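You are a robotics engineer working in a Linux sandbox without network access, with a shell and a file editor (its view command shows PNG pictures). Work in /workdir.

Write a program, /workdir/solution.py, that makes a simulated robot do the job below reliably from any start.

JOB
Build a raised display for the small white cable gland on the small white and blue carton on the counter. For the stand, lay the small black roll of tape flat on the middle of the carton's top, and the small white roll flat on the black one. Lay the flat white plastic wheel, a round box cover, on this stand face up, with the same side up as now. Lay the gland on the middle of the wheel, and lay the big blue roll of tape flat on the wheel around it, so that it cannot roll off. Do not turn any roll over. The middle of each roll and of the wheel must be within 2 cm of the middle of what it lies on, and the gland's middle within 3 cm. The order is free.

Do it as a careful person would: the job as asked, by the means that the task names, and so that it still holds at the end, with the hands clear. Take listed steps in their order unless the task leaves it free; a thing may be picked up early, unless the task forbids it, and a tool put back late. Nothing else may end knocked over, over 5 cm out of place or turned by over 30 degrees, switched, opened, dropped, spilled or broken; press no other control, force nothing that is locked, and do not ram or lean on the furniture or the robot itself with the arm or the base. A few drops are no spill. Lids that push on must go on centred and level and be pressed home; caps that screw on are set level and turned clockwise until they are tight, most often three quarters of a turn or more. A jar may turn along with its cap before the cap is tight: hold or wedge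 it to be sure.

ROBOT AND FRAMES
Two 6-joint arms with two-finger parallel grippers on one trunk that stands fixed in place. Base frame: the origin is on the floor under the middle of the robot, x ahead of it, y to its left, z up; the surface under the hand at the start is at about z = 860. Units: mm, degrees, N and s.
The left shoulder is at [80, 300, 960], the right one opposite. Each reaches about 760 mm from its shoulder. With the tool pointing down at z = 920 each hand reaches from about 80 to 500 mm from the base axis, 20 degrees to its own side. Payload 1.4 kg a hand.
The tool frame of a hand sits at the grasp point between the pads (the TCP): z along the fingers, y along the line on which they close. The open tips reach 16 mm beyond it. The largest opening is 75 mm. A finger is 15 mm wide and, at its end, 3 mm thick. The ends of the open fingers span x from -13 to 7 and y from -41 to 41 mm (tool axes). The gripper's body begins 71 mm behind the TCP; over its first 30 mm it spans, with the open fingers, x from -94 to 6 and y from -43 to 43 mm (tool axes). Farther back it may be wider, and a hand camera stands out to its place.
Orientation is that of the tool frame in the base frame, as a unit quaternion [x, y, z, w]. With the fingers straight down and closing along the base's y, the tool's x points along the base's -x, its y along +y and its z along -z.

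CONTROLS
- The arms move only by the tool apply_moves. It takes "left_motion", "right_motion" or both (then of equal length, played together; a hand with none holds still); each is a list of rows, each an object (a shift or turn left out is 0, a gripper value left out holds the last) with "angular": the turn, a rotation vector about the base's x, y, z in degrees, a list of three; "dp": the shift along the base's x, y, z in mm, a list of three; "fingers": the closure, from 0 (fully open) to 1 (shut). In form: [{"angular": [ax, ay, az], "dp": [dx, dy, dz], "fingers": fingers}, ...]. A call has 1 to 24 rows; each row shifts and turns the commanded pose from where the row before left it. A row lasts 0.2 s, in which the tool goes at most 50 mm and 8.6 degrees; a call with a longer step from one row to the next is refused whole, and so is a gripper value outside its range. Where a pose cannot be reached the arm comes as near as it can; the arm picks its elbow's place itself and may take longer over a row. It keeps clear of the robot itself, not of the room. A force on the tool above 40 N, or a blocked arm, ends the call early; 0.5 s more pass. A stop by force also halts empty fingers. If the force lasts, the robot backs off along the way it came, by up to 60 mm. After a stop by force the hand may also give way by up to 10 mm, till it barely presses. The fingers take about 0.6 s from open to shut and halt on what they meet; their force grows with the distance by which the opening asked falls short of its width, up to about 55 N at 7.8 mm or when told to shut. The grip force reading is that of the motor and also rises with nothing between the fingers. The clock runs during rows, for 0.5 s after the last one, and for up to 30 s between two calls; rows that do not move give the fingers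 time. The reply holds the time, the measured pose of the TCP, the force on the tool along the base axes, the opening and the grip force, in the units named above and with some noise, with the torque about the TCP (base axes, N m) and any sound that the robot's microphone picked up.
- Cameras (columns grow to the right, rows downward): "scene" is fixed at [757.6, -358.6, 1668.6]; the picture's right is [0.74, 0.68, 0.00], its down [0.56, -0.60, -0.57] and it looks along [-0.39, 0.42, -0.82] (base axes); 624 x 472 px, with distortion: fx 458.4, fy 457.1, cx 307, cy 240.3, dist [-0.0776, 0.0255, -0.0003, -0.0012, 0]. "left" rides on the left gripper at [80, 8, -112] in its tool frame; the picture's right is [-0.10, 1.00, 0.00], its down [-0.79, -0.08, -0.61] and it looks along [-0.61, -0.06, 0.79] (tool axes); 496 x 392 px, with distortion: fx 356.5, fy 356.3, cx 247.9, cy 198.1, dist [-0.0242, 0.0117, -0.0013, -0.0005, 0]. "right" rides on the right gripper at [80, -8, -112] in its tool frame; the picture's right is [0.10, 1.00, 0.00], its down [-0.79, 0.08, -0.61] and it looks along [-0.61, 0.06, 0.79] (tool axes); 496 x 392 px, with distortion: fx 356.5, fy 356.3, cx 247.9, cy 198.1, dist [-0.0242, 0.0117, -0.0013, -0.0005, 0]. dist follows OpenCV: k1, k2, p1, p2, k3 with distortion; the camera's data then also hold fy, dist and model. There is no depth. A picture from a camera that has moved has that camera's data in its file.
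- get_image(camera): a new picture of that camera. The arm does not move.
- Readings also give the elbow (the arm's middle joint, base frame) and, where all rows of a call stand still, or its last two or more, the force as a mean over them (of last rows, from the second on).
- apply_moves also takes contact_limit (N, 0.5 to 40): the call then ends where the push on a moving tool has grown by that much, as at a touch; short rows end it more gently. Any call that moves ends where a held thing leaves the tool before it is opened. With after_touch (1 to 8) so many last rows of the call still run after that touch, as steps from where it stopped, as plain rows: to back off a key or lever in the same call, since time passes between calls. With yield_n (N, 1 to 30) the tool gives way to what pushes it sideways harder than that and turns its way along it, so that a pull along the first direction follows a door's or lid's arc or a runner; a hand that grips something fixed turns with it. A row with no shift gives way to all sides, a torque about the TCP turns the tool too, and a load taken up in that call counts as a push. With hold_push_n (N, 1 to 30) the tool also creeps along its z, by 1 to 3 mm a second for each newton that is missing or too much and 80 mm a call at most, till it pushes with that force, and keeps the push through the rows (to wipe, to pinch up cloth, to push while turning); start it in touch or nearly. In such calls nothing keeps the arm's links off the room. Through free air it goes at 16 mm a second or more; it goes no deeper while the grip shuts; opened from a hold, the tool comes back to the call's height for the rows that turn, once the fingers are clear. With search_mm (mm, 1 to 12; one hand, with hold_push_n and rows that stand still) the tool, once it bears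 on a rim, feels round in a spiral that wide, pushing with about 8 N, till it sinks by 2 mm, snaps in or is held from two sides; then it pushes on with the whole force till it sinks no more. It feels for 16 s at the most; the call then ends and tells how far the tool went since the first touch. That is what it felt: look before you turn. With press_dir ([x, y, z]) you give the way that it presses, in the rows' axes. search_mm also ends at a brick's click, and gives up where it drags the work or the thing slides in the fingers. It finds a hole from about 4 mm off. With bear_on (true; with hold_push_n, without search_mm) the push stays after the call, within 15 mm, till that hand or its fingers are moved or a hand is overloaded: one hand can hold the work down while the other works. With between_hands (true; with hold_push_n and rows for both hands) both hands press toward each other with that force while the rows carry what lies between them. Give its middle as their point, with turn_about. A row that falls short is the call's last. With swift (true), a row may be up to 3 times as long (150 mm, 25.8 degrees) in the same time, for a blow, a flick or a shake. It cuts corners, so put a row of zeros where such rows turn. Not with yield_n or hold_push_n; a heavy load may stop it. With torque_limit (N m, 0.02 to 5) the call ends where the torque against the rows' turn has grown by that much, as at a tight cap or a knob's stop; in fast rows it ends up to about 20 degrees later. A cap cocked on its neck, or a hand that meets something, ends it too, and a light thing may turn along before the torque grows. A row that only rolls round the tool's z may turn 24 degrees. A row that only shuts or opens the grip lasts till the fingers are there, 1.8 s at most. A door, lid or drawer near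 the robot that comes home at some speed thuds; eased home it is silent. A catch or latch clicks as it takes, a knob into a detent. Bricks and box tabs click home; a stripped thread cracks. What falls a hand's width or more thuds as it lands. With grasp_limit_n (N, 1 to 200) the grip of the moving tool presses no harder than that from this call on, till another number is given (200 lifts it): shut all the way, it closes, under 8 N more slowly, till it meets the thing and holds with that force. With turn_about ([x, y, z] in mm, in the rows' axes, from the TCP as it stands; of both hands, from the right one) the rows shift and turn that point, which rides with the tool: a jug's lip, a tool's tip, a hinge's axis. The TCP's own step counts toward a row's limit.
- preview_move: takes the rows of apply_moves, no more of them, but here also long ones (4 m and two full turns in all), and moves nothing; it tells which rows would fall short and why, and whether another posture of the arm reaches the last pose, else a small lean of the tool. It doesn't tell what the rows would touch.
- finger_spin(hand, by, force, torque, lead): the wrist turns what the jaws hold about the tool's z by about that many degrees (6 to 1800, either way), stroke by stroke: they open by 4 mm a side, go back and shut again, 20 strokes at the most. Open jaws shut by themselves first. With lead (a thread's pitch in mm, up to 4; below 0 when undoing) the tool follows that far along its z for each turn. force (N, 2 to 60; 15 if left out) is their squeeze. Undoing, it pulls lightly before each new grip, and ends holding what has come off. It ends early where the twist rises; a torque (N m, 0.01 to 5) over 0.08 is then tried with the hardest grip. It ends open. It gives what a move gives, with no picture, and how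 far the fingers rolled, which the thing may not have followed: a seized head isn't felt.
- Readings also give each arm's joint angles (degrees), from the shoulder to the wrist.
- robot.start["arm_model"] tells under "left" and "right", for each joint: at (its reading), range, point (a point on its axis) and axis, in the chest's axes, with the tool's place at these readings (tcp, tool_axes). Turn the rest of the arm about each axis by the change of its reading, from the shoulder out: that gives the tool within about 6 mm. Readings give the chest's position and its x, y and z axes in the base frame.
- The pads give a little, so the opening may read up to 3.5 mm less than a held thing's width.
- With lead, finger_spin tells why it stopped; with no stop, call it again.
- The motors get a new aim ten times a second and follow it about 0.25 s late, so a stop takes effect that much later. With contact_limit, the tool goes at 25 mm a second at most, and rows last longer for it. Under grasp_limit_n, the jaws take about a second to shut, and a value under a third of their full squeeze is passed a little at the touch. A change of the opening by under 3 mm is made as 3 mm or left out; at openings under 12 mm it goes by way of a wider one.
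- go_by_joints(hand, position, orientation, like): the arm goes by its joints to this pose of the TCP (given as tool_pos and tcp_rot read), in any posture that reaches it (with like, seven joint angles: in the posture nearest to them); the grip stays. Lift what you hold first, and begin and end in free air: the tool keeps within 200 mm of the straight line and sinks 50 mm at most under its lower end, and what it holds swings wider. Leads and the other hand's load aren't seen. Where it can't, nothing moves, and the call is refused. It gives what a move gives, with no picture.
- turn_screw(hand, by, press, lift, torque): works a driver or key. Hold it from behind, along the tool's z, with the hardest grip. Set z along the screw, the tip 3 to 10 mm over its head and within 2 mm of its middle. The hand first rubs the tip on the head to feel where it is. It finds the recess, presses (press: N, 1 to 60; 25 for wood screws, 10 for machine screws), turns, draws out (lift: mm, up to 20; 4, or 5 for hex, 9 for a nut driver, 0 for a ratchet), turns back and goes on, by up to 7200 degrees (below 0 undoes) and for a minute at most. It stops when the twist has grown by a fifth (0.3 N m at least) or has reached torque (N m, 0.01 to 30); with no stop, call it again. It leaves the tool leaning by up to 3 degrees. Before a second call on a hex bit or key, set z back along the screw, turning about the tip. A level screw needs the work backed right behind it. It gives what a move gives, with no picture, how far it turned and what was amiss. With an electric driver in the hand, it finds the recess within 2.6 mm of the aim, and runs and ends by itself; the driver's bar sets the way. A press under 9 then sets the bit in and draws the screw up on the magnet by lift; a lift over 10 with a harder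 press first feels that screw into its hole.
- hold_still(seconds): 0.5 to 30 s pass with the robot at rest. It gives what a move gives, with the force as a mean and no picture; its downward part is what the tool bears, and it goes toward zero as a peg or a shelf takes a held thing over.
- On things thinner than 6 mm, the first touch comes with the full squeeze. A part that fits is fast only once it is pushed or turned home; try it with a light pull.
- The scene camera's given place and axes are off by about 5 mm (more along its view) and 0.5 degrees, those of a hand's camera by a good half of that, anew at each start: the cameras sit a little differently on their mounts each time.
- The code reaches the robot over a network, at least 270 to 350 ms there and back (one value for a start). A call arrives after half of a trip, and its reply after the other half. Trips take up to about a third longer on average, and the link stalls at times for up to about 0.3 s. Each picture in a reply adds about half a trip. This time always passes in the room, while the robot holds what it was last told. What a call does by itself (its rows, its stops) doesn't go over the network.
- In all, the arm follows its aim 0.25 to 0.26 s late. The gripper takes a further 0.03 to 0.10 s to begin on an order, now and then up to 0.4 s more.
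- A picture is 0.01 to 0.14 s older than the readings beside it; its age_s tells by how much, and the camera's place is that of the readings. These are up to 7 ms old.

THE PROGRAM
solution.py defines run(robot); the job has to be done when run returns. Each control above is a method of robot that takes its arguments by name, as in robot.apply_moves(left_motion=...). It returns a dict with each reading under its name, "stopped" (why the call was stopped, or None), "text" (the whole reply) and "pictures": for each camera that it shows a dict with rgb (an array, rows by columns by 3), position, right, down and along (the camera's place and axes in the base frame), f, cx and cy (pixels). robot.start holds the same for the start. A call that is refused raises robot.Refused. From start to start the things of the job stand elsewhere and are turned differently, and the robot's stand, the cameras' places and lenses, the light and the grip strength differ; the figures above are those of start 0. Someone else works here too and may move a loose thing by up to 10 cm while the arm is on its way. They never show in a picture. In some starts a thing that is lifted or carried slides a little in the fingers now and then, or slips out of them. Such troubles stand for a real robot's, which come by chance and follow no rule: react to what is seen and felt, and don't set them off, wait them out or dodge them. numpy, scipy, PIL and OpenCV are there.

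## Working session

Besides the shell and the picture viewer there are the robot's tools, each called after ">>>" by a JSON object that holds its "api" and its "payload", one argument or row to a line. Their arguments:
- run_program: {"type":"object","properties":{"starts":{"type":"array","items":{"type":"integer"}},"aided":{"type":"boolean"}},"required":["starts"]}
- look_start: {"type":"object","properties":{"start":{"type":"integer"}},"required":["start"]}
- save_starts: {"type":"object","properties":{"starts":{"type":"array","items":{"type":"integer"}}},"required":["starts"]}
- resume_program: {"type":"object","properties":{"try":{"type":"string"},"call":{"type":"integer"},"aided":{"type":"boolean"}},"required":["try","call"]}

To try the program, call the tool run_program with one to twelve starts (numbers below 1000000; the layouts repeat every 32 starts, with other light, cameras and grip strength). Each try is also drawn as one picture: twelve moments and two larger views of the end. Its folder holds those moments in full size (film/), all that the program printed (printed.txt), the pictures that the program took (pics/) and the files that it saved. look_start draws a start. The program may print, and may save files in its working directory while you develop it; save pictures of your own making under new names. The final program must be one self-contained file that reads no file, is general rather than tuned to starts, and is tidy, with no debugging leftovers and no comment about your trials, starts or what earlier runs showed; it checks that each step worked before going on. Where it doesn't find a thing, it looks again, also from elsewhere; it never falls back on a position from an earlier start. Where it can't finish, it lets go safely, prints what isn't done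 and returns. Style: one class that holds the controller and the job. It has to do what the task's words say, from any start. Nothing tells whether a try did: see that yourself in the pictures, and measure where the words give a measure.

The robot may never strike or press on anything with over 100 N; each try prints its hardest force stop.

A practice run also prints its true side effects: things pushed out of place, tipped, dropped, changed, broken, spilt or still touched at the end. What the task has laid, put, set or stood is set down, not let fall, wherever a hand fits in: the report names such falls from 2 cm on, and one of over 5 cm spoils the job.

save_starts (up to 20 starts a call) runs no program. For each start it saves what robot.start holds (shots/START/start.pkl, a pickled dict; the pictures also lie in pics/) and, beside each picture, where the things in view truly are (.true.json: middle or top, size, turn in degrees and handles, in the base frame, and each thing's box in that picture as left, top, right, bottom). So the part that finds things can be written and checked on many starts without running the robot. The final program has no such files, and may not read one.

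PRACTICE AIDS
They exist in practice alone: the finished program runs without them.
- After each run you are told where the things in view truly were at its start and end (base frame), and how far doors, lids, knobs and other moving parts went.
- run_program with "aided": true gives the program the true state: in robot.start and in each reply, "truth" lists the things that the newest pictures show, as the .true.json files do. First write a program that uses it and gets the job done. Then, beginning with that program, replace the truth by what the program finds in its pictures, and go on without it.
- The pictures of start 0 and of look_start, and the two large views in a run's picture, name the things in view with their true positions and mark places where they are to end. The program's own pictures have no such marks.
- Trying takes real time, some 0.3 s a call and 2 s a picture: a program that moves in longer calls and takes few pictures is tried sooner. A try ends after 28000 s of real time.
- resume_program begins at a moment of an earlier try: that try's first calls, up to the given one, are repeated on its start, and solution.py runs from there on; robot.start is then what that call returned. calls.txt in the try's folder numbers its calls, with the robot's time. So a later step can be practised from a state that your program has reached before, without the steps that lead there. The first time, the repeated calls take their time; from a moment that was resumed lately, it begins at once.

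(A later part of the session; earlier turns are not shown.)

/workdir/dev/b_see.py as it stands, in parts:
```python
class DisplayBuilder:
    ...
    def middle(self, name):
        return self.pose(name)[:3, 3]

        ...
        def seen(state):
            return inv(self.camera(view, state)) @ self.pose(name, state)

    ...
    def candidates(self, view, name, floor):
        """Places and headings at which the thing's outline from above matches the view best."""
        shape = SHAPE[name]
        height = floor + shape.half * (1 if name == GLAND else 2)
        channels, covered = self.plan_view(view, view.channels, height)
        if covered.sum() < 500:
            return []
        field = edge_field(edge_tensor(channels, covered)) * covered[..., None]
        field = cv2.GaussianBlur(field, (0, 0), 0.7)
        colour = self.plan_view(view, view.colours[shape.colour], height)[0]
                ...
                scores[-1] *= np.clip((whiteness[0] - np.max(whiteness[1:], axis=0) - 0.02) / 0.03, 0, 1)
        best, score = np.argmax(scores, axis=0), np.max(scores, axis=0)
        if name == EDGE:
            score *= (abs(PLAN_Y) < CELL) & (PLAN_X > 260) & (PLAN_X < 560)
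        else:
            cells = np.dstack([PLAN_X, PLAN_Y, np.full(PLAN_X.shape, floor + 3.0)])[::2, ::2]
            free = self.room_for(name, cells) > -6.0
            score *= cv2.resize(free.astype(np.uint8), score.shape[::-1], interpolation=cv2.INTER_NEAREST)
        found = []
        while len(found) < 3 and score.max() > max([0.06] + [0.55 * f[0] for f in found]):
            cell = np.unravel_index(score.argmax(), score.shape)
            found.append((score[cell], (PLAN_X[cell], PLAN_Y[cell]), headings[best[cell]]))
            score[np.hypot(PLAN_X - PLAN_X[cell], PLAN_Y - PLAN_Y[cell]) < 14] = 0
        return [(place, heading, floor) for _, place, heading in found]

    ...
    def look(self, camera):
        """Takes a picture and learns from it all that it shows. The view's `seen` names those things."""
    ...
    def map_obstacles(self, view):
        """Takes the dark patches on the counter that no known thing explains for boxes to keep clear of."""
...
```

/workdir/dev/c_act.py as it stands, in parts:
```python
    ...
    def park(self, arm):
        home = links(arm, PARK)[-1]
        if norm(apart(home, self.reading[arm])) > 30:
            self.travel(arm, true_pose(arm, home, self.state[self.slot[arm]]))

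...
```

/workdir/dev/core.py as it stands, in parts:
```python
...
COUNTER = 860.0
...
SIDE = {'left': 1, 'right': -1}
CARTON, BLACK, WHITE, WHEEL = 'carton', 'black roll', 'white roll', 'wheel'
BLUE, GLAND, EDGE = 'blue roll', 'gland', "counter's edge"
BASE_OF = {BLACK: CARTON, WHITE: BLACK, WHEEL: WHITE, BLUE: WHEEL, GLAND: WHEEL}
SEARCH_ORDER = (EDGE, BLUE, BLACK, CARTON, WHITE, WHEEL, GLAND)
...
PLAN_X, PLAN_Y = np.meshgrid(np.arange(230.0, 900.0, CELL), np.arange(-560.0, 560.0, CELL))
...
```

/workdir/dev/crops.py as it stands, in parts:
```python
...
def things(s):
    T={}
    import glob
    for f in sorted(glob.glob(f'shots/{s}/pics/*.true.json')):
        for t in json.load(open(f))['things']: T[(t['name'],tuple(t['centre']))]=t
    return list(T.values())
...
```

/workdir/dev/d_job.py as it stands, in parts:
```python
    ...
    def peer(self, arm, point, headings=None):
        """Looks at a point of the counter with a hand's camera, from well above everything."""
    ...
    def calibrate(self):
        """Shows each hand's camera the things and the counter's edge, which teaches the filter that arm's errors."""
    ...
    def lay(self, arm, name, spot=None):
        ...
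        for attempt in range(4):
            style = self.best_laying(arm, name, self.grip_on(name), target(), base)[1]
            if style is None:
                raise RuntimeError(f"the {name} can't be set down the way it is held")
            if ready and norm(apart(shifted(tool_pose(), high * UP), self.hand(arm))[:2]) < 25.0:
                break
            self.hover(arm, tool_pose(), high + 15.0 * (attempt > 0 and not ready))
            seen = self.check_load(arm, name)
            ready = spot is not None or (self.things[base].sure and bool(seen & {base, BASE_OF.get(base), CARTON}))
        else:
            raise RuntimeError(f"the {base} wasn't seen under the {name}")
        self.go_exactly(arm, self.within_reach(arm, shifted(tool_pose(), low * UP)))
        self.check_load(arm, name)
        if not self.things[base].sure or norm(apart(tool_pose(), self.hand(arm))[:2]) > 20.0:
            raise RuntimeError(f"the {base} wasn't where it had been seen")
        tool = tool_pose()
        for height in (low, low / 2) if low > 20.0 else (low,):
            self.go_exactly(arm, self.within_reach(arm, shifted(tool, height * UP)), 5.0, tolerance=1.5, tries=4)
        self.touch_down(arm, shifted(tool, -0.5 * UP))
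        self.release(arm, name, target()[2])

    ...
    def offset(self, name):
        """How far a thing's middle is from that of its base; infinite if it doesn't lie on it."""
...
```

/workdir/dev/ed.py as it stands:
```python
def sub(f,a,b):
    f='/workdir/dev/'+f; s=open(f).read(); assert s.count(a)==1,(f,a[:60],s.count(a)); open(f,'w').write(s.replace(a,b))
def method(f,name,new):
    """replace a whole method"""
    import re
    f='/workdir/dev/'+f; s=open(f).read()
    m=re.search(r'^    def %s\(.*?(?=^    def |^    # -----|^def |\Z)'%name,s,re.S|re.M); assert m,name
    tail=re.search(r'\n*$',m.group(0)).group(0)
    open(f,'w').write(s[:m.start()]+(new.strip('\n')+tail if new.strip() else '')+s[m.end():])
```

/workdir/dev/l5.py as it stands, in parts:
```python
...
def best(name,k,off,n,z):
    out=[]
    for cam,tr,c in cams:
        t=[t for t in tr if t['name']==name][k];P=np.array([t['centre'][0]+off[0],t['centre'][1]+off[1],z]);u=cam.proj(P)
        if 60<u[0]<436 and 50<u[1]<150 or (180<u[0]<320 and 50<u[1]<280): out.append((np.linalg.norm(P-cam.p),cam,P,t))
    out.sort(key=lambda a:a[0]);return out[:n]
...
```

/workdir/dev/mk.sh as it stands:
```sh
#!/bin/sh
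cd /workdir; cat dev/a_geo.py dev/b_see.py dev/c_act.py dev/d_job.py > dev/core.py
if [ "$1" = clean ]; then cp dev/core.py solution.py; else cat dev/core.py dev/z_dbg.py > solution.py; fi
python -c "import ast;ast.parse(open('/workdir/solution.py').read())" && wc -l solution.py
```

```bash
cd /workdir; sed -n 11,20p runs/013_start3/detail.txt | cut -c1-170; sed -n 46,50p runs/013_start3/detail.txt | cut -c1-170; echo; grep "PICK\|RELEASE\|Setback\|!!\|touch" runs/013_start26/detail.txt | cut -c1-150; grep -h "settle" runs/013_start*/detail.txt | awk '{for(i=1;i<=NF;i++) if($i ~ /^n[0-9]$/) c[$i]++} END{for(k in c) printf "%s:%d ",k,c[k]}'
```

```text
PICK c25 t65 black roll right at [516.1 105.1 869.5] h42 p42
     settle z915 [ 0.8  0.3 -7.7] n2 [-0.5 -0.9 -1.3  0.   0.2  0. ] lead[ 0.2  0.5 10. ]
  #9 c30 r bk+.91/1.0(-13,-2,0) gl+.65/.8(-16,-6,-0) 0.4s
     settle z897 [0.5 0.  7.7] n6 [ 0.   0.  -1.1 -0.2  0.  -0.1] lead[ 0.1 -0.4 -1.8]
     settle z880 [0.6 0.8 7.5] n2 [ 0.8 -0.5 -0.  -0.1 -0.1 -0. ] lead[-1.6 -0.9 -9. ]
    !! 42 ['stopped in row 9 (right hand): the held thing left the tool; the commanded pose is now the measured one']
Setback: the black roll slipped out of the fingers.
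  #10 c46 s ed-.99/1.0 bu+.85/1.0(-10,-2,1) bk+.86/1.0(-13,-3,1) ca+.88/1.0(-11,-2,-0) wt+.81/1.0(-14,-3,1) wh+.84/1.0(-13,-4,0) gl+.56/1.0(-22,-3,-1) 0.5s
   obst [([801, 158], [154, 97, 70]), ([545, -363], [28, 75, 28])]
PICK c46 t109 black roll right at [516.7  98.8 869.5] h41 p42
    !! 94 ['stopped in row 5 (left hand): the held thing left the tool; the commanded pose is now the measured one']
Setback: the white roll slipped out of the fingers.
  #19 c97 s ed-.99/1.0 bu+.85/1.0(-10,-3,1) bk+.83/1.0(-12,-2,1) ca+.86/.9(-11,-2,-0) wt+.79/1.0(-14,-3,0) wh+.84/1.0(-13,-4,0) gl+.63/1.0(-17,-16,-1) 0.8s
   obst [([801, 158], [154, 97, 70]), ([545, -363], [27, 76, 27])]
PICK c97 t206 white roll left at [487.4 227.4 869.5] h-10 p39

PICK c25 t67 black roll left at [530.4  58.1 869.5] h-27 p25
     touch n12 [ 2.8 -0.4  0.7 -0.5 -1.3  0. ] lead[-3.  -1.  -5.9]
RELEASE c60 black roll at [727.6  42.3 929.7] h-21 p24
PICK c67 t140 white roll left at [628.7 140.9 869.5] h14 p37
     touch n7 [ 1.6 -1.2  2.2 -0.5 -1.3 -0. ] lead[-1.7  0.   5.7]
RELEASE c102 white roll at [727.8  42.  955.5] h-21 p23
PICK c134 t254 wheel right at [ 466.7 -123.5  863.6] h-0 p15
     touch n7 [-0.7  0.5  0.5  0.3 -0.5 -0.2] lead[ 1.8  0.  -6.4]
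RELEASE c158 wheel at [723.3  41.5 962.1] h27 p0
PICK c167 t320 blue roll right at [ 692.2 -191.1  872.7] h10 p45
     touch n10 [ 1.1  1.   0.8  0.2 -0.5 -0. ] lead[ 3.2  2.  -4.8]
RELEASE c208 blue roll at [523.1   1.  872.8] h33 p44
PICK c216 t403 blue roll left at [524.6   1.6 872.5] h-33 p20
     touch n6 [ 2.5 -1.5  0.8 -0.2 -0.5 -0.1] lead[-2.2 -1.3  7.5]
RELEASE c252 blue roll at [725.7  41.1 977.8] h-29 p22
PICK c259 t476 gland left at [664.6 200.3 869.2] h1 p39
     touch n4 [ 1.  -0.6  0.   0.2  0.6 -0. ] lead[-3.  -0.2 10.1]
RELEASE c300 gland at [727.6  41.5 984.6] h-21 p25
n0:33 n1:54 n2:22 n3:15 n4:12 n5:2 n6:19 
```

```bash
cd /workdir/dev; python - <<'E'
from ed import *
sub('b_see.py',"""        found = []
        while len(found) < 3""","""        if name in self.things:
            score *= np.hypot(PLAN_X - self.middle(name)[0], PLAN_Y - self.middle(name)[1]) < 130.0
        found = []
        while len(found) < 3""")
sub('b_see.py','''"""Places and headings at which the thing's outline from above matches the view best."""''','''"""Places and headings at which the thing's outline from above matches best, near its last place if any."""''')
method('d_job.py','missing','''
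    def present(self, name):
        """Whether a thing was seen at its last look, or bears one that was."""
        return name in self.things and (self.things[name].sure or any(
            base == name and self.offset(upper) < 40.0 and self.present(upper) for upper, base in BASE_OF.items()))

    def missing(self):
        return [name for name in SEARCH_ORDER if not self.present(name)]
''')
method('d_job.py','survey','''
    def search_at(self, point):
        arm, other = ('left', 'right') if point[1] >= 0 else ('right', 'left')
        self.park(other)
        self.peer(arm, point)

    def overview(self):
        for arm in SIDE:
            self.park(arm)
        view = self.look('scene')
        if EDGE in self.things:
            self.map_obstacles(view)

    def survey(self):
        """Looks from above with the arms out of the way, then with the hands' cameras for whatever isn't seen."""
        self.overview()
        if not self.calibrated:
            self.calibrated = True
            self.calibrate()
        for name in [*reversed(BASE_OF), CARTON]:
            if name in self.things and not self.present(name):
                self.search_at(self.middle(name))
                if not self.present(name):
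                    del self.things[name]
                    self.overview()
        edge = self.middle(EDGE)[0] if EDGE in self.things else 400.0
        for y, x in product((160, 330, 0, -160, -330), (220, 70, 340)):
            if self.missing():
                self.search_at(np.array([edge + x, y, COUNTER]))
        for arm in SIDE:
            self.park(arm)
''')
sub('d_job.py',"""            ready = spot is not None or (self.things[base].sure and bool(seen & {base, BASE_OF.get(base), CARTON}))""",
"""            stand = {CARTON} | {other for other in BASE_OF if self.offset(other) < np.inf}
            ready = spot is not None or (self.present(base) and bool(seen & stand))""")
sub('d_job.py',"if not self.things[base].sure or norm","if not self.present(base) or norm")
E
cd ..; dev/mk.sh; cat > dev/brief.sh <<'E'
#!/bin/sh
# brief.sh RUN : the steps of one try
grep "PICK\|PULL\|RELEASE\|Setback\|!!\|Not done\|Done\|Trace" /workdir/runs/$1/detail.txt | cut -c1-${2:-150}
E
chmod +x dev/brief.sh
```

```text
1424 solution.py
```

>>> {"api": "run_program", "payload": {
  "starts": [1,4,5,6,7,8,9,10,11,12],
  "aided": true
}}

```text
start 1: the program ran to its end; ended at 560 s after 301 calls; force stops 0; side effects: none; picture: runs/014_start1/film.png
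truly, at the start (base frame, mm): insulating tape middle [619.0, 119.0, 869.0], turned -112.0 degrees; network plug box middle [676.0, -4.0, 890.0], turned 166.0 degrees; insulating tape middle [514.0, 247.0, 869.0], turned -42.0 degrees; white junction box cover middle [520.0, -120.0, 863.0], turned -90.0 degrees; cable gland middle [668.0, 200.0, 870.0], turned -91.0 degrees; masking tape middle [680.0, -218.0, 872.0], turned 92.0 degrees; remote rewind button middle [599.0, -391.0, 882.0], slid to -0.0 (shut 0.0, open 1.0); remote play button middle [599.0, -404.0, 882.0], slid to -0.0 (shut 0.0, open 1.0); remote forward button middle [599.0, -417.0, 882.0], slid to -0.0 (shut 0.0, open 1.0); remote minus button middle [612.0, -392.0, 882.0], slid to -0.0 (shut 0.0, open 1.0); remote zero button middle [612.0, -404.0, 882.0], slid to -0.0 (shut 0.0, open 1.0); remote plus button middle [612.0, -417.0, 882.0], slid to -0.0 (shut 0.0, open 1.0); remote seven button middle [625.0, -392.0, 882.0], slid to -0.0 (shut 0.0, open 1.0); remote eight button middle [625.0, -405.0, 882.0], slid to -0.0 (shut 0.0, open 1.0); remote nine button middle [625.0, -418.0, 882.0], slid to -0.0 (shut 0.0, open 1.0); remote four button middle [638.0, -392.0, 882.0], slid to -0.0 (shut 0.0, open 1.0)
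truly, at the end (base frame, mm): insulating tape middle [679.0, -6.0, 929.0], turned -120.0 degrees; network plug box middle [676.0, -4.0, 890.0], turned 166.0 degrees; white junction box cover middle [674.0, -4.0, 961.0], turned -86.0 degrees; cable gland middle [690.0, -11.0, 975.0], turned -120.0 degrees; masking tape middle [678.0, -4.0, 977.0], turned 122.0 degrees; remote forward button middle [599.0, -417.0, 882.0], slid to -0.0 (shut 0.0, open 1.0); remote play button middle [599.0, -404.0, 882.0], slid to -0.0 (shut 0.0, open 1.0); remote rewind button middle [599.0, -391.0, 882.0], slid to -0.0 (shut 0.0, open 1.0); remote plus button middle [612.0, -417.0, 882.0], slid to -0.0 (shut 0.0, open 1.0); remote zero button middle [612.0, -404.0, 882.0], slid to -0.0 (shut 0.0, open 1.0); remote minus button middle [612.0, -392.0, 882.0], slid to -0.0 (shut 0.0, open 1.0); remote nine button middle [625.0, -418.0, 882.0], slid to -0.0 (shut 0.0, open 1.0); remote eight button middle [625.0, -405.0, 882.0], slid to -0.0 (shut 0.0, open 1.0); remote seven button middle [625.0, -392.0, 882.0], slid to -0.0 (shut 0.0, open 1.0); remote six button middle [638.0, -418.0, 882.0], slid to -0.0 (shut 0.0, open 1.0); remote five button middle [638.0, -405.0, 882.0], slid to -0.0 (shut 0.0, open 1.0)
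truly, parts that move: remote rewind button slides from 0 (shut) to 1 (open) mm: -0 at the start, -0 to -0 on the way, -0 at the end; remote play button slides from 0 (shut) to 1 (open) mm: -0 at the start, -0 to -0 on the way, -0 at the end; remote forward button slides from 0 (shut) to 1 (open) mm: -0 at the start, -0 to -0 on the way, -0 at the end; remote minus button slides from 0 (shut) to 1 (open) mm: -0 at the start, -0 to -0 on the way, -0 at the end; remote zero button slides from 0 (shut) to 1 (open) mm: -0 at the start, -0 to -0 on the way, -0 at the end; remote plus button slides from 0 (shut) to 1 (open) mm: -0 at the start, -0 to -0 on the way, -0 at the end; remote seven button slides from 0 (shut) to 1 (open) mm: -0 at the start, -0 to -0 on the way, -0 at the end; remote eight button slides from 0 (shut) to 1 (open) mm: -0 at the start, -0 to -0 on the way, -0 at the end
Done. Off the middle: black roll 4 mm, white roll 2 mm, wheel 5 mm, blue roll 5 mm, gland 10 mm.
end t559 calls 301 cpu 41

start 4: the program ran to its end; ended at 504 s after 266 calls; force stops 0; side effects: none; picture: runs/014_start4/film.png
truly, at the start (base frame, mm): insulating tape middle [538.0, 39.0, 869.0], turned 107.0 degrees; network plug box middle [658.0, 7.0, 890.0], turned 133.0 degrees; insulating tape middle [543.0, 160.0, 869.0], turned 78.0 degrees; white junction box cover middle [470.0, -70.0, 863.0], turned -90.0 degrees; cable gland middle [618.0, 250.0, 870.0], turned -91.0 degrees; masking tape middle [653.0, -215.0, 872.0], turned -98.0 degrees; remote rewind button middle [549.0, -341.0, 882.0], slid to -0.0 (shut 0.0, open 1.0); remote play button middle [549.0, -354.0, 882.0], slid to -0.0 (shut 0.0, open 1.0); remote forward button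 middle [549.0, -367.0, 882.0], slid to -0.0 (shut 0.0, open 1.0); remote minus button middle [562.0, -342.0, 882.0], slid to -0.0 (shut 0.0, open 1.0); remote zero button middle [562.0, -354.0, 882.0], slid to -0.0 (shut 0.0, open 1.0); remote plus button middle [562.0, -367.0, 882.0], slid to -0.0 (shut 0.0, open 1.0); remote seven button middle [575.0, -342.0, 882.0], slid to -0.0 (shut 0.0, open 1.0); remote eight button middle [575.0, -355.0, 882.0], slid to -0.0 (shut 0.0, open 1.0); remote nine button middle [575.0, -368.0, 882.0], slid to -0.0 (shut 0.0, open 1.0); remote four button middle [588.0, -342.0, 882.0], slid to -0.0 (shut 0.0, open 1.0)
truly, at the end (base frame, mm): insulating tape middle [659.0, 7.0, 929.0], turned 109.0 degrees; network plug box middle [658.0, 7.0, 890.0], turned 133.0 degrees; white junction box cover middle [654.0, 5.0, 961.0], turned -80.0 degrees; cable gland middle [666.0, 4.0, 974.0], turned -116.0 degrees; masking tape middle [656.0, 7.0, 977.0], turned -69.0 degrees; remote forward button middle [549.0, -367.0, 882.0], slid to -0.0 (shut 0.0, open 1.0); remote play button middle [549.0, -354.0, 882.0], slid to -0.0 (shut 0.0, open 1.0); remote plus button middle [562.0, -367.0, 882.0], slid to -0.0 (shut 0.0, open 1.0); remote rewind button middle [549.0, -341.0, 882.0], slid to -0.0 (shut 0.0, open 1.0); remote zero button middle [562.0, -354.0, 882.0], slid to -0.0 (shut 0.0, open 1.0); remote nine button middle [575.0, -368.0, 882.0], slid to -0.0 (shut 0.0, open 1.0); remote minus button middle [562.0, -342.0, 882.0], slid to -0.0 (shut 0.0, open 1.0); remote eight button middle [575.0, -355.0, 882.0], slid to -0.0 (shut 0.0, open 1.0); remote six button middle [588.0, -368.0, 882.0], slid to -0.0 (shut 0.0, open 1.0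); remote seven button middle [575.0, -342.0, 882.0], slid to -0.0 (shut 0.0, open 1.0); remote five button middle [588.0, -355.0, 882.0], slid to -0.0 (shut 0.0, open 1.0)
truly, parts that move: remote rewind button slides from 0 (shut) to 1 (open) mm: -0 at the start, -0 to -0 on the way, -0 at the end; remote play button slides from 0 (shut) to 1 (open) mm: -0 at the start, -0 to -0 on the way, -0 at the end; remote forward button slides from 0 (shut) to 1 (open) mm: -0 at the start, -0 to -0 on the way, -0 at the end; remote minus button slides from 0 (shut) to 1 (open) mm: -0 at the start, -0 to -0 on the way, -0 at the end; remote zero button slides from 0 (shut) to 1 (open) mm: -0 at the start, -0 to -0 on the way, -0 at the end; remote plus button slides from 0 (shut) to 1 (open) mm: -0 at the start, -0 to -0 on the way, -0 at the end; remote seven button slides from 0 (shut) to 1 (open) mm: -0 at the start, -0 to -0 on the way, -0 at the end; remote eight button slides from 0 (shut) to 1 (open) mm: -0 at the start, -0 to -0 on the way, -0 at the end
Done. Off the middle: black roll 4 mm, white roll 3 mm, wheel 9 mm, blue roll 3 mm, gland 5 mm.
end t503 calls 266 cpu 44

start 5: the program ran to its end; ended at 543 s after 292 calls; force stops 0; side effects: none; picture: runs/014_start5/film.png
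truly, at the start (base frame, mm): insulating tape middle [568.0, 118.0, 869.0], turned -32.0 degrees; network plug box middle [689.0, 45.0, 890.0], turned -29.0 degrees; insulating tape middle [454.0, 205.0, 869.0], turned 36.0 degrees; white junction box cover middle [470.0, -120.0, 863.0], turned -90.0 degrees; cable gland middle [618.0, 200.0, 870.0], turned -91.0 degrees; masking tape middle [620.0, -229.0, 872.0], turned 83.0 degrees; remote rewind button middle [549.0, -391.0, 882.0], slid to -0.0 (shut 0.0, open 1.0); remote play button middle [549.0, -404.0, 882.0], slid to -0.0 (shut 0.0, open 1.0); remote minus button middle [562.0, -392.0, 882.0], slid to -0.0 (shut 0.0, open 1.0); remote forward button middle [549.0, -417.0, 882.0], slid to -0.0 (shut 0.0, open 1.0); remote zero button middle [562.0, -404.0, 882.0], slid to -0.0 (shut 0.0, open 1.0); remote seven button middle [575.0, -392.0, 882.0], slid to -0.0 (shut 0.0, open 1.0); remote plus button middle [562.0, -417.0, 882.0], slid to -0.0 (shut 0.0, open 1.0); remote eight button middle [575.0, -405.0, 882.0], slid to -0.0 (shut 0.0, open 1.0); remote four button middle [588.0, -392.0, 882.0], slid to -0.0 (shut 0.0, open 1.0); remote nine button middle [575.0, -418.0, 882.0], slid to -0.0 (shut 0.0, open 1.0)
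truly, at the end (base frame, mm): insulating tape middle [689.0, 44.0, 929.0], turned -42.0 degrees; network plug box middle [689.0, 45.0, 890.0], turned -29.0 degrees; white junction box cover middle [679.0, 41.0, 961.0], turned -60.0 degrees; cable gland middle [692.0, 37.0, 974.0], turned -113.0 degrees; masking tape middle [684.0, 43.0, 977.0], turned 110.0 degrees; remote forward button middle [549.0, -417.0, 882.0], slid to -0.0 (shut 0.0, open 1.0); remote play button middle [549.0, -404.0, 882.0], slid to -0.0 (shut 0.0, open 1.0); remote rewind button middle [549.0, -391.0, 882.0], slid to -0.0 (shut 0.0, open 1.0); remote plus button middle [562.0, -417.0, 882.0], slid to -0.0 (shut 0.0, open 1.0); remote zero button middle [562.0, -404.0, 882.0], slid to -0.0 (shut 0.0, open 1.0); remote minus button middle [562.0, -392.0, 882.0], slid to -0.0 (shut 0.0, open 1.0); remote nine button middle [575.0, -418.0, 882.0], slid to -0.0 (shut 0.0, open 1.0); remote eight button middle [575.0, -405.0, 882.0], slid to -0.0 (shut 0.0, open 1.0); remote seven button middle [575.0, -392.0, 882.0], slid to -0.0 (shut 0.0, open 1.0); remote six button middle [588.0, -418.0, 882.0], slid to -0.0 (shut 0.0, open 1.0); remote five button middle [588.0, -405.0, 882.0], slid to -0.0 (shut 0.0, open 1.0)
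truly, parts that move: remote rewind button slides from 0 (shut) to 1 (open) mm: -0 at the start, -0 to -0 on the way, -0 at the end; remote play button slides from 0 (shut) to 1 (open) mm: -0 at the start, -0 to -0 on the way, -0 at the end; remote minus button slides from 0 (shut) to 1 (open) mm: -0 at the start, -0 to -0 on the way, -0 at the end; remote forward button slides from 0 (shut) to 1 (open) mm: -0 at the start, -0 to -0 on the way, -0 at the end; remote zero button slides from 0 (shut) to 1 (open) mm: -0 at the start, -0 to -0 on the way, -0 at the end; remote seven button slides from 0 (shut) to 1 (open) mm: -0 at the start, -0 to -0 on the way, -0 at the end; remote plus button slides from 0 (shut) to 1 (open) mm: -0 at the start, -0 to -0 on the way, -0 at the end; remote eight button slides from 0 (shut) to 1 (open) mm: -0 at the start, -0 to -0 on the way, -0 at the end
Setback: the blue roll slipped out of the fingers.
Done. Off the middle: black roll 2 mm, white roll 1 mm, wheel 11 mm, blue roll 4 mm, gland 5 mm.
end t543 calls 292 cpu 43

start 6: the program ran to its end; ended at 671 s after 372 calls; force stops 0; side effects: none; picture: runs/014_start6/film.png
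truly, at the start (base frame, mm): insulating tape middle [435.0, 122.0, 869.0], turned 2.0 degrees; network plug box middle [577.0, 100.0, 890.0], turned 38.0 degrees; insulating tape middle [453.0, 279.0, 869.0], turned -118.0 degrees; white junction box cover middle [420.0, -70.0, 863.0], turned -90.0 degrees; cable gland middle [568.0, 250.0, 870.0], turned -91.0 degrees; masking tape middle [646.0, -177.0, 872.0], turned 169.0 degrees; remote rewind button middle [499.0, -341.0, 882.0], slid to -0.0 (shut 0.0, open 1.0); remote play button middle [499.0, -354.0, 882.0], slid to -0.0 (shut 0.0, open 1.0); remote forward button middle [499.0, -367.0, 882.0], slid to -0.0 (shut 0.0, open 1.0); remote minus button middle [512.0, -342.0, 882.0], slid to -0.0 (shut 0.0, open 1.0); remote zero button middle [512.0, -354.0, 882.0], slid to -0.0 (shut 0.0, open 1.0); remote plus button middle [512.0, -367.0, 882.0], slid to -0.0 (shut 0.0, open 1.0); remote seven button middle [525.0, -342.0, 882.0], slid to -0.0 (shut 0.0, open 1.0); remote eight button middle [525.0, -355.0, 882.0], slid to -0.0 (shut 0.0, open 1.0); remote nine button middle [525.0, -368.0, 882.0], slid to -0.0 (shut 0.0, open 1.0); remote four button middle [538.0, -342.0, 882.0], slid to -0.0 (shut 0.0, open 1.0)
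truly, at the end (base frame, mm): network plug box middle [577.0, 100.0, 890.0], turned 38.0 degrees; white junction box cover middle [580.0, 100.0, 961.0], turned -54.0 degrees; cable gland middle [586.0, 99.0, 974.0], turned -113.0 degrees; masking tape middle [580.0, 101.0, 977.0], turned 163.0 degrees; remote forward button middle [499.0, -367.0, 882.0], slid to -0.0 (shut 0.0, open 1.0); remote play button middle [499.0, -354.0, 882.0], slid to -0.0 (shut 0.0, open 1.0); remote plus button middle [512.0, -367.0, 882.0], slid to -0.0 (shut 0.0, open 1.0); remote rewind button middle [499.0, -341.0, 882.0], slid to -0.0 (shut 0.0, open 1.0); remote zero button middle [512.0, -354.0, 882.0], slid to -0.0 (shut 0.0, open 1.0); remote nine button middle [525.0, -368.0, 882.0], slid to -0.0 (shut 0.0, open 1.0); remote minus button middle [512.0, -342.0, 882.0], slid to -0.0 (shut 0.0, open 1.0); remote eight button middle [525.0, -355.0, 882.0], slid to -0.0 (shut 0.0, open 1.0); remote six button middle [538.0, -368.0, 882.0], slid to -0.0 (shut 0.0, open 1.0); remote seven button middle [525.0, -342.0, 882.0], slid to -0.0 (shut 0.0, open 1.0); remote five button middle [538.0, -355.0, 882.0], slid to -0.0 (shut 0.0, open 1.0); remote three button middle [551.0, -369.0, 882.0], slid to -0.0 (shut 0.0, open 1.0)
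truly, parts that move: remote rewind button slides from 0 (shut) to 1 (open) mm: -0 at the start, -0 to -0 on the way, -0 at the end; remote play button slides from 0 (shut) to 1 (open) mm: -0 at the start, -0 to -0 on the way, -0 at the end; remote forward button slides from 0 (shut) to 1 (open) mm: -0 at the start, -0 to -0 on the way, -0 at the end; remote minus button slides from 0 (shut) to 1 (open) mm: -0 at the start, -0 to -0 on the way, -0 at the end; remote zero button slides from 0 (shut) to 1 (open) mm: -0 at the start, -0 to -0 on the way, -0 at the end; remote plus button slides from 0 (shut) to 1 (open) mm: -0 at the start, -0 to -0 on the way, -0 at the end; remote seven button slides from 0 (shut) to 1 (open) mm: -0 at the start, -0 to -0 on the way, -0 at the end; remote eight button slides from 0 (shut) to 1 (open) mm: -0 at the start, -0 to -0 on the way, -0 at the end
Setback: the right arm stopped short: out of reach.
Setback: the fingers didn't get round the blue roll.
Setback: the fingers didn't get round the blue roll.
Setback: the fingers didn't get round the blue roll.
Done. Off the middle: black roll 3 mm, white roll 4 mm, wheel 4 mm, blue roll 1 mm, gland 1 mm.
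end t670 calls 372 cpu 36

start 7: the program ran to its end; ended at 543 s after 293 calls; force stops 0; side effects: none; picture: runs/014_start7/film.png
truly, at the start (base frame, mm): insulating tape middle [541.0, 101.0, 869.0], turned 124.0 degrees; network plug box middle [693.0, 77.0, 890.0], turned 34.0 degrees; insulating tape middle [526.0, 225.0, 869.0], turned -67.0 degrees; white junction box cover middle [470.0, -70.0, 863.0], turned -90.0 degrees; cable gland middle [618.0, 250.0, 870.0], turned -91.0 degrees; masking tape middle [659.0, -182.0, 872.0], turned 5.0 degrees; gland nut middle [588.0, 251.0, 868.0], turned -91.0 degrees; remote control middle [605.0, -356.0, 871.0], turned -92.0 degrees; remote all views button middle [630.0, -357.0, 882.0], slid to -0.0 (shut 0.0, open 2.0); remote power button middle [660.0, -347.0, 882.0], slid to -0.0 (shut 0.0, open 2.0); remote view button middle [660.0, -369.0, 882.0], slid to -0.0 (shut 0.0, open 2.0); left cupboard left door middle [421.0, 393.0, 448.0], turned to 0.0 degrees (shut 0.0, open 95.0)
truly, at the end (base frame, mm): insulating tape middle [696.0, 78.0, 929.0], turned 128.0 degrees; network plug box middle [693.0, 77.0, 890.0], turned 34.0 degrees; white junction box cover middle [689.0, 76.0, 961.0], turned -74.0 degrees; cable gland middle [705.0, 70.0, 974.0], turned -110.0 degrees; masking tape middle [696.0, 75.0, 977.0], turned 40.0 degrees; first dome camera eyeball middle [-68.0, -652.0, 994.0], turned to 40.0 degrees (shut 0.0, open 75.0); first dome camera hood middle [-68.0, -652.0, 994.0], turned -90.0 degrees; first dome camera middle [-68.0, -652.0, 953.0], turned -90.0 degrees; first dome camera lens barrel middle [-85.0, -655.0, 1015.0], turned to -0.0 degrees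 (shut -175.0, open 175.0); first camera lead middle [-110.0, -514.0, 948.0]; remote control middle [605.0, -356.0, 871.0], turned -92.0 degrees; second camera network socket middle [-76.0, -757.0, 955.0], turned -115.0 degrees; remote all views button middle [630.0, -357.0, 882.0], slid to -0.0 (shut 0.0, open 2.0); first camera lead splitter middle [-178.0, -461.0, 950.0], turned -75.0 degrees
truly, parts that move: remote all views button slides from 0 (shut) to 2 (open) mm: -0 at the start, -0 to -0 on the way, -0 at the end; remote power button slides from 0 (shut) to 2 (open) mm: -0 at the start, -0 to -0 on the way, -0 at the end; remote view button slides from 0 (shut) to 2 (open) mm: -0 at the start, -0 to -0 on the way, -0 at the end; left cupboard left door turns from 0 (shut) to 95 (open) degrees: 0 at the start, 0 to 0 on the way, 0 at the end; first dome camera eyeball turns from 0 (shut) to 75 (open) degrees: 40 at the start, 40 to 40 on the way, 40 at the end; first dome camera lens barrel turns from -175 (shut) to 175 (open) degrees: -0 at the start, -0 to -0 on the way, -0 at the end; left cupboard right door turns from 0 (shut) to 95 (open) degrees: 0 at the start, 0 to 0 on the way, 0 at the end
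Done. Off the middle: black roll 4 mm, white roll 2 mm, wheel 8 mm, blue roll 7 mm, gland 9 mm.
end t542 calls 293 cpu 42

start 8: the program ran to its end; ended at 445 s after 243 calls; force stops 0; side effects: none; picture: runs/014_start8/film.png
truly, at the start (base frame, mm): insulating tape middle [453.0, -33.0, 869.0], turned -171.0 degrees; network plug box middle [642.0, -59.0, 890.0], turned -139.0 degrees; insulating tape middle [449.0, 78.0, 869.0], turned -77.0 degrees; white junction box cover middle [420.0, -270.0, 863.0], turned -90.0 degrees; cable gland middle [568.0, 50.0, 870.0], turned -91.0 degrees; masking tape middle [582.0, -277.0, 872.0], turned 5.0 degrees; gland nut middle [538.0, 51.0, 868.0], turned -91.0 degrees; left cupboard right door middle [372.0, -264.0, 448.0], turned to 0.0 degrees (shut 0.0, open 95.0)
truly, at the end (base frame, mm): insulating tape middle [646.0, -58.0, 929.0], turned 177.0 degrees; network plug box middle [642.0, -59.0, 890.0], turned -139.0 degrees; insulating tape middle [644.0, -59.0, 948.0], turned -99.0 degrees; white junction box cover middle [642.0, -57.0, 961.0], turned -94.0 degrees; cable gland middle [653.0, -54.0, 974.0], turned -68.0 degrees; masking tape middle [643.0, -56.0, 977.0], turned 22.0 degrees; remote rewind button middle [499.0, -541.0, 882.0], slid to -0.0 (shut 0.0, open 1.0); remote play button middle [499.0, -554.0, 882.0], slid to -0.0 (shut 0.0, open 1.0); remote forward button middle [499.0, -567.0, 882.0], slid to -0.0 (shut 0.0, open 1.0); remote minus button middle [512.0, -542.0, 882.0], slid to -0.0 (shut 0.0, open 1.0); remote zero button middle [512.0, -554.0, 882.0], slid to -0.0 (shut 0.0, open 1.0); remote plus button middle [512.0, -567.0, 882.0], slid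 to -0.0 (shut 0.0, open 1.0); remote seven button middle [525.0, -542.0, 882.0], slid to -0.0 (shut 0.0, open 1.0); remote eight button middle [525.0, -555.0, 882.0], slid to -0.0 (shut 0.0, open 1.0); remote nine button middle [525.0, -568.0, 882.0], slid to -0.0 (shut 0.0, open 1.0); remote four button middle [538.0, -542.0, 882.0], slid to -0.0 (shut 0.0, open 1.0)
truly, parts that move: left cupboard right door turns from 0 (shut) to 95 (open) degrees: 0 at the start, 0 to 0 on the way, 0 at the end; remote all views button slides from 0 (shut) to 2 (open) mm: -0 at the start, -0 to -0 on the way, -0 at the end; remote power button slides from 0 (shut) to 2 (open) mm: -0 at the start, -0 to -0 on the way, -0 at the end; remote rewind button slides from 0 (shut) to 1 (open) mm: -0 at the start, -0 to -0 on the way, -0 at the end; remote play button slides from 0 (shut) to 1 (open) mm: -0 at the start, -0 to -0 on the way, -0 at the end; remote minus button slides from 0 (shut) to 1 (open) mm: -0 at the start, -0 to -0 on the way, -0 at the end; remote seven button slides from 0 (shut) to 1 (open) mm: -0 at the start, -0 to -0 on the way, -0 at the end; remote four button slides from 0 (shut) to 1 (open) mm: -0 at the start, -0 to -0 on the way, -0 at the end
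Done. Off the middle: black roll 5 mm, white roll 3 mm, wheel 3 mm, blue roll 1 mm, gland 6 mm.
end t444 calls 243 cpu 29

start 9: the program ran to its end; ended at 455 s after 237 calls; force stops 0; side effects: none; picture: runs/014_start9/film.png
truly, at the start (base frame, mm): insulating tape middle [436.0, 62.0, 869.0], turned -13.0 degrees; network plug box middle [577.0, 35.0, 890.0], turned -133.0 degrees; insulating tape middle [512.0, 231.0, 869.0], turned 171.0 degrees; white junction box cover middle [470.0, -120.0, 863.0], turned -90.0 degrees; cable gland middle [618.0, 200.0, 870.0], turned -91.0 degrees; masking tape middle [733.0, -221.0, 872.0], turned -22.0 degrees; remote rewind button middle [549.0, -391.0, 882.0], slid to -0.0 (shut 0.0, open 1.0); remote play button middle [549.0, -404.0, 882.0], slid to -0.0 (shut 0.0, open 1.0); remote minus button middle [562.0, -392.0, 882.0], slid to -0.0 (shut 0.0, open 1.0); remote forward button middle [549.0, -417.0, 882.0], slid to -0.0 (shut 0.0, open 1.0); remote zero button middle [562.0, -404.0, 882.0], slid to -0.0 (shut 0.0, open 1.0); remote seven button middle [575.0, -392.0, 882.0], slid to -0.0 (shut 0.0, open 1.0); remote plus button middle [562.0, -417.0, 882.0], slid to -0.0 (shut 0.0, open 1.0); remote eight button middle [575.0, -405.0, 882.0], slid to -0.0 (shut 0.0, open 1.0); remote four button middle [588.0, -392.0, 882.0], slid to -0.0 (shut 0.0, open 1.0); remote nine button middle [575.0, -418.0, 882.0], slid to -0.0 (shut 0.0, open 1.0)
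truly, at the end (base frame, mm): network plug box middle [577.0, 35.0, 890.0], turned -133.0 degrees; white junction box cover middle [579.0, 34.0, 961.0], turned -57.0 degrees; cable gland middle [584.0, 30.0, 975.0], turned -123.0 degrees; masking tape middle [576.0, 36.0, 977.0], turned 10.0 degrees; remote forward button middle [549.0, -417.0, 882.0], slid to -0.0 (shut 0.0, open 1.0); remote play button middle [549.0, -404.0, 882.0], slid to -0.0 (shut 0.0, open 1.0); remote rewind button middle [549.0, -391.0, 882.0], slid to -0.0 (shut 0.0, open 1.0); remote plus button middle [562.0, -417.0, 882.0], slid to -0.0 (shut 0.0, open 1.0); remote zero button middle [562.0, -404.0, 882.0], slid to -0.0 (shut 0.0, open 1.0); remote minus button middle [562.0, -392.0, 882.0], slid to -0.0 (shut 0.0, open 1.0); remote nine button middle [575.0, -418.0, 882.0], slid to -0.0 (shut 0.0, open 1.0); remote eight button middle [575.0, -405.0, 882.0], slid to -0.0 (shut 0.0, open 1.0); remote seven button middle [575.0, -392.0, 882.0], slid to -0.0 (shut 0.0, open 1.0); remote six button middle [588.0, -418.0, 882.0], slid to -0.0 (shut 0.0, open 1.0); remote five button middle [588.0, -405.0, 882.0], slid to -0.0 (shut 0.0, open 1.0); remote four button middle [588.0, -392.0, 882.0], slid to -0.0 (shut 0.0, open 1.0)
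truly, parts that move: remote rewind button slides from 0 (shut) to 1 (open) mm: -0 at the start, -0 to -0 on the way, -0 at the end; remote play button slides from 0 (shut) to 1 (open) mm: -0 at the start, -0 to -0 on the way, -0 at the end; remote minus button slides from 0 (shut) to 1 (open) mm: -0 at the start, -0 to -0 on the way, -0 at the end; remote forward button slides from 0 (shut) to 1 (open) mm: -0 at the start, -0 to -0 on the way, -0 at the end; remote zero button slides from 0 (shut) to 1 (open) mm: -0 at the start, -0 to -0 on the way, -0 at the end; remote seven button slides from 0 (shut) to 1 (open) mm: -0 at the start, -0 to -0 on the way, -0 at the end; remote plus button slides from 0 (shut) to 1 (open) mm: -0 at the start, -0 to -0 on the way, -0 at the end; remote eight button slides from 0 (shut) to 1 (open) mm: -0 at the start, -0 to -0 on the way, -0 at the end
Done. Off the middle: black roll 3 mm, white roll 4 mm, wheel 4 mm, blue roll 2 mm, gland 0 mm.
end t455 calls 237 cpu 29

start 10: the program ran to its end; ended at 506 s after 273 calls; force stops 0; side effects: none; picture: runs/014_start10/film.png
truly, at the start (base frame, mm): insulating tape middle [464.0, 17.0, 869.0], turned -32.0 degrees; network plug box middle [587.0, 80.0, 890.0], turned 74.0 degrees; insulating tape middle [483.0, 171.0, 869.0], turned -52.0 degrees; white junction box cover middle [470.0, -120.0, 863.0], turned -90.0 degrees; cable gland middle [618.0, 200.0, 870.0], turned -91.0 degrees; masking tape middle [686.0, -266.0, 872.0], turned 150.0 degrees; gland nut middle [588.0, 201.0, 868.0], turned -91.0 degrees; remote control middle [605.0, -406.0, 871.0], turned -92.0 degrees; remote all views button middle [630.0, -407.0, 882.0], slid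 to -0.0 (shut 0.0, open 2.0); remote power button middle [660.0, -397.0, 882.0], slid to -0.0 (shut 0.0, open 2.0); remote view button middle [660.0, -419.0, 882.0], slid to -0.0 (shut 0.0, open 2.0); left cupboard left door middle [422.0, 342.0, 448.0], turned to 0.0 degrees (shut 0.0, open 95.0)
truly, at the end (base frame, mm): network plug box middle [587.0, 80.0, 890.0], turned 74.0 degrees; white junction box cover middle [584.0, 80.0, 961.0], turned -51.0 degrees; cable gland middle [608.0, 70.0, 992.0], turned -112.0 degrees; masking tape middle [587.0, 79.0, 977.0], turned -153.0 degrees; remote forward button middle [549.0, -417.0, 882.0], slid to -0.0 (shut 0.0, open 1.0); remote plus button middle [562.0, -417.0, 882.0], slid to -0.0 (shut 0.0, open 1.0); remote nine button middle [575.0, -418.0, 882.0], slid to -0.0 (shut 0.0, open 1.0); remote six button middle [588.0, -418.0, 882.0], slid to -0.0 (shut 0.0, open 1.0); remote three button middle [601.0, -419.0, 882.0], slid to -0.0 (shut 0.0, open 1.0); remote control middle [605.0, -406.0, 871.0], turned -92.0 degrees; first camera lead middle [-110.0, -564.0, 948.0]; remote all views button middle [630.0, -407.0, 882.0], slid to -0.0 (shut 0.0, open 2.0); remote view button middle [660.0, -419.0, 882.0], slid to -0.0 (shut 0.0, open 2.0); remote power button middle [660.0, -397.0, 882.0], slid to -0.0 (shut 0.0, open 2.0)
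truly, parts that move: remote all views button slides from 0 (shut) to 2 (open) mm: -0 at the start, -0 to -0 on the way, -0 at the end; remote power button slides from 0 (shut) to 2 (open) mm: -0 at the start, -0 to -0 on the way, -0 at the end; remote view button slides from 0 (shut) to 2 (open) mm: -0 at the start, -0 to -0 on the way, -0 at the end; left cupboard left door turns from 0 (shut) to 95 (open) degrees: 0 at the start, 0 to 0 on the way, 0 at the end; left cupboard right door turns from 0 (shut) to 95 (open) degrees: 0 at the start, 0 to 0 on the way, 0 at the end; remote forward button slides from 0 (shut) to 1 (open) mm: -0 at the start, -0 to -0 on the way, -0 at the end; remote plus button slides from 0 (shut) to 1 (open) mm: -0 at the start, -0 to -0 on the way, -0 at the end; remote nine button slides from 0 (shut) to 1 (open) mm: -0 at the start, -0 to -0 on the way, -0 at the end
Setback: the black roll wasn't where it had been seen.
Done. Off the middle: black roll 2 mm, white roll 5 mm, wheel 5 mm, blue roll 4 mm, gland 13 mm.
end t506 calls 273 cpu 34

start 11: the program ran to its end; ended at 455 s after 247 calls; force stops 0; side effects: none; picture: runs/014_start11/film.png
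truly, at the start (base frame, mm): insulating tape middle [489.0, 57.0, 869.0], turned 3.0 degrees; network plug box middle [633.0, 23.0, 890.0], turned 37.0 degrees; insulating tape middle [449.0, 295.0, 869.0], turned 58.0 degrees; white junction box cover middle [470.0, -120.0, 863.0], turned -90.0 degrees; cable gland middle [618.0, 200.0, 870.0], turned -91.0 degrees; masking tape middle [648.0, -149.0, 872.0], turned -38.0 degrees; remote rewind button middle [549.0, -391.0, 882.0], slid to -0.0 (shut 0.0, open 1.0); remote play button middle [549.0, -404.0, 882.0], slid to -0.0 (shut 0.0, open 1.0); remote minus button middle [562.0, -392.0, 882.0], slid to -0.0 (shut 0.0, open 1.0); remote forward button middle [549.0, -417.0, 882.0], slid to -0.0 (shut 0.0, open 1.0); remote zero button middle [562.0, -404.0, 882.0], slid to -0.0 (shut 0.0, open 1.0); remote seven button middle [575.0, -392.0, 882.0], slid to -0.0 (shut 0.0, open 1.0); remote plus button middle [562.0, -417.0, 882.0], slid to -0.0 (shut 0.0, open 1.0); remote eight button middle [575.0, -405.0, 882.0], slid to -0.0 (shut 0.0, open 1.0); remote four button middle [588.0, -392.0, 882.0], slid to -0.0 (shut 0.0, open 1.0); remote five button middle [588.0, -405.0, 882.0], slid to -0.0 (shut 0.0, open 1.0)
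truly, at the end (base frame, mm): network plug box middle [633.0, 23.0, 890.0], turned 37.0 degrees; white junction box cover middle [636.0, 23.0, 961.0], turned -57.0 degrees; cable gland middle [649.0, 19.0, 974.0], turned -117.0 degrees; masking tape middle [636.0, 25.0, 977.0], turned -5.0 degrees; remote forward button middle [549.0, -417.0, 882.0], slid to -0.0 (shut 0.0, open 1.0); remote play button middle [549.0, -404.0, 882.0], slid to -0.0 (shut 0.0, open 1.0); remote rewind button middle [549.0, -391.0, 882.0], slid to -0.0 (shut 0.0, open 1.0); remote plus button middle [562.0, -417.0, 882.0], slid to -0.0 (shut 0.0, open 1.0); remote zero button middle [562.0, -404.0, 882.0], slid to -0.0 (shut 0.0, open 1.0); remote minus button middle [562.0, -392.0, 882.0], slid to -0.0 (shut 0.0, open 1.0); remote eight button middle [575.0, -405.0, 882.0], slid to -0.0 (shut 0.0, open 1.0); remote seven button middle [575.0, -392.0, 882.0], slid to -0.0 (shut 0.0, open 1.0); remote five button middle [588.0, -405.0, 882.0], slid to -0.0 (shut 0.0, open 1.0); remote four button middle [588.0, -392.0, 882.0], slid to -0.0 (shut 0.0, open 1.0); remote two button middle [601.0, -406.0, 882.0], slid to -0.0 (shut 0.0, open 1.0); remote one button middle [601.0, -393.0, 882.0], slid to -0.0 (shut 0.0, open 1.0)
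truly, parts that move: remote rewind button slides from 0 (shut) to 1 (open) mm: -0 at the start, -0 to -0 on the way, -0 at the end; remote play button slides from 0 (shut) to 1 (open) mm: -0 at the start, -0 to -0 on the way, -0 at the end; remote minus button slides from 0 (shut) to 1 (open) mm: -0 at the start, -0 to -0 on the way, -0 at the end; remote forward button slides from 0 (shut) to 1 (open) mm: -0 at the start, -0 to -0 on the way, -0 at the end; remote zero button slides from 0 (shut) to 1 (open) mm: -0 at the start, -0 to -0 on the way, -0 at the end; remote seven button slides from 0 (shut) to 1 (open) mm: -0 at the start, -0 to -0 on the way, -0 at the end; remote plus button slides from 0 (shut) to 1 (open) mm: -0 at the start, -0 to -0 on the way, -0 at the end; remote eight button slides from 0 (shut) to 1 (open) mm: -0 at the start, -0 to -0 on the way, -0 at the end
Done. Off the middle: black roll 5 mm, white roll 1 mm, wheel 2 mm, blue roll 3 mm, gland 7 mm.
end t454 calls 247 cpu 31

start 12: the program ran to its end; ended at 543 s after 292 calls; force stops 0; side effects: none; picture: runs/014_start12/film.png
truly, at the start (base frame, mm): insulating tape middle [536.0, 76.0, 869.0], turned 102.0 degrees; network plug box middle [668.0, 39.0, 890.0], turned -155.0 degrees; insulating tape middle [542.0, 180.0, 869.0], turned -9.0 degrees; white junction box cover middle [520.0, -120.0, 863.0], turned -90.0 degrees; cable gland middle [668.0, 200.0, 870.0], turned -91.0 degrees; masking tape middle [705.0, -265.0, 872.0], turned -47.0 degrees; gland nut middle [638.0, 201.0, 868.0], turned -91.0 degrees; remote control middle [655.0, -406.0, 871.0], turned -92.0 degrees; remote all views button middle [680.0, -407.0, 882.0], slid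 to -0.0 (shut 0.0, open 2.0); left cupboard left door middle [472.0, 342.0, 448.0], turned to 0.0 degrees (shut 0.0, open 95.0)
truly, at the end (base frame, mm): insulating tape middle [671.0, 40.0, 929.0], turned 105.0 degrees; network plug box middle [668.0, 39.0, 890.0], turned -155.0 degrees; white junction box cover middle [668.0, 38.0, 961.0], turned -61.0 degrees; cable gland middle [680.0, 36.0, 974.0], turned -113.0 degrees; masking tape middle [671.0, 39.0, 977.0], turned -10.0 degrees; first camera lead middle [-60.0, -564.0, 948.0]; first dome camera eyeball middle [-18.0, -702.0, 994.0], turned to 40.0 degrees (shut 0.0, open 75.0); first dome camera hood middle [-18.0, -702.0, 994.0], turned -90.0 degrees; first dome camera middle [-18.0, -702.0, 953.0], turned -90.0 degrees; first dome camera lens barrel middle [-35.0, -705.0, 1015.0], turned to -0.0 degrees (shut -175.0, open 175.0); remote forward button middle [599.0, -417.0, 882.0], slid to -0.0 (shut 0.0, open 1.0); remote play button middle [599.0, -404.0, 882.0], slid to -0.0 (shut 0.0, open 1.0); remote plus button middle [612.0, -417.0, 882.0], slid to -0.0 (shut 0.0, open 1.0); remote zero button middle [612.0, -404.0, 882.0], slid to -0.0 (shut 0.0, open 1.0); first camera lead splitter middle [-128.0, -511.0, 950.0], turned -75.0 degrees; remote nine button middle [625.0, -418.0, 882.0], slid to -0.0 (shut 0.0, open 1.0)
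truly, parts that move: remote all views button slides from 0 (shut) to 2 (open) mm: -0 at the start, -0 to -0 on the way, -0 at the end; left cupboard left door turns from 0 (shut) to 95 (open) degrees: 0 at the start, 0 to 0 on the way, 0 at the end; first dome camera eyeball turns from 0 (shut) to 75 (open) degrees: 40 at the start, 40 to 40 on the way, 40 at the end; first dome camera lens barrel turns from -175 (shut) to 175 (open) degrees: -0 at the start, -0 to -0 on the way, -0 at the end; remote eight button slides from 0 (shut) to 1 (open) mm: -0 at the start, -0 to -0 on the way, -0 at the end; remote seven button slides from 0 (shut) to 1 (open) mm: -0 at the start, -0 to -0 on the way, -0 at the end; remote one button slides from 0 (shut) to 1 (open) mm: -0 at the start, -0 to -0 on the way, -0 at the end; remote power button slides from 0 (shut) to 2 (open) mm: -0 at the start, -0 to -0 on the way, -0 at the end
Done. Off the middle: black roll 3 mm, white roll 2 mm, wheel 0 mm, blue roll 1 mm, gland 3 mm.
end t543 calls 292 cpu 39
```

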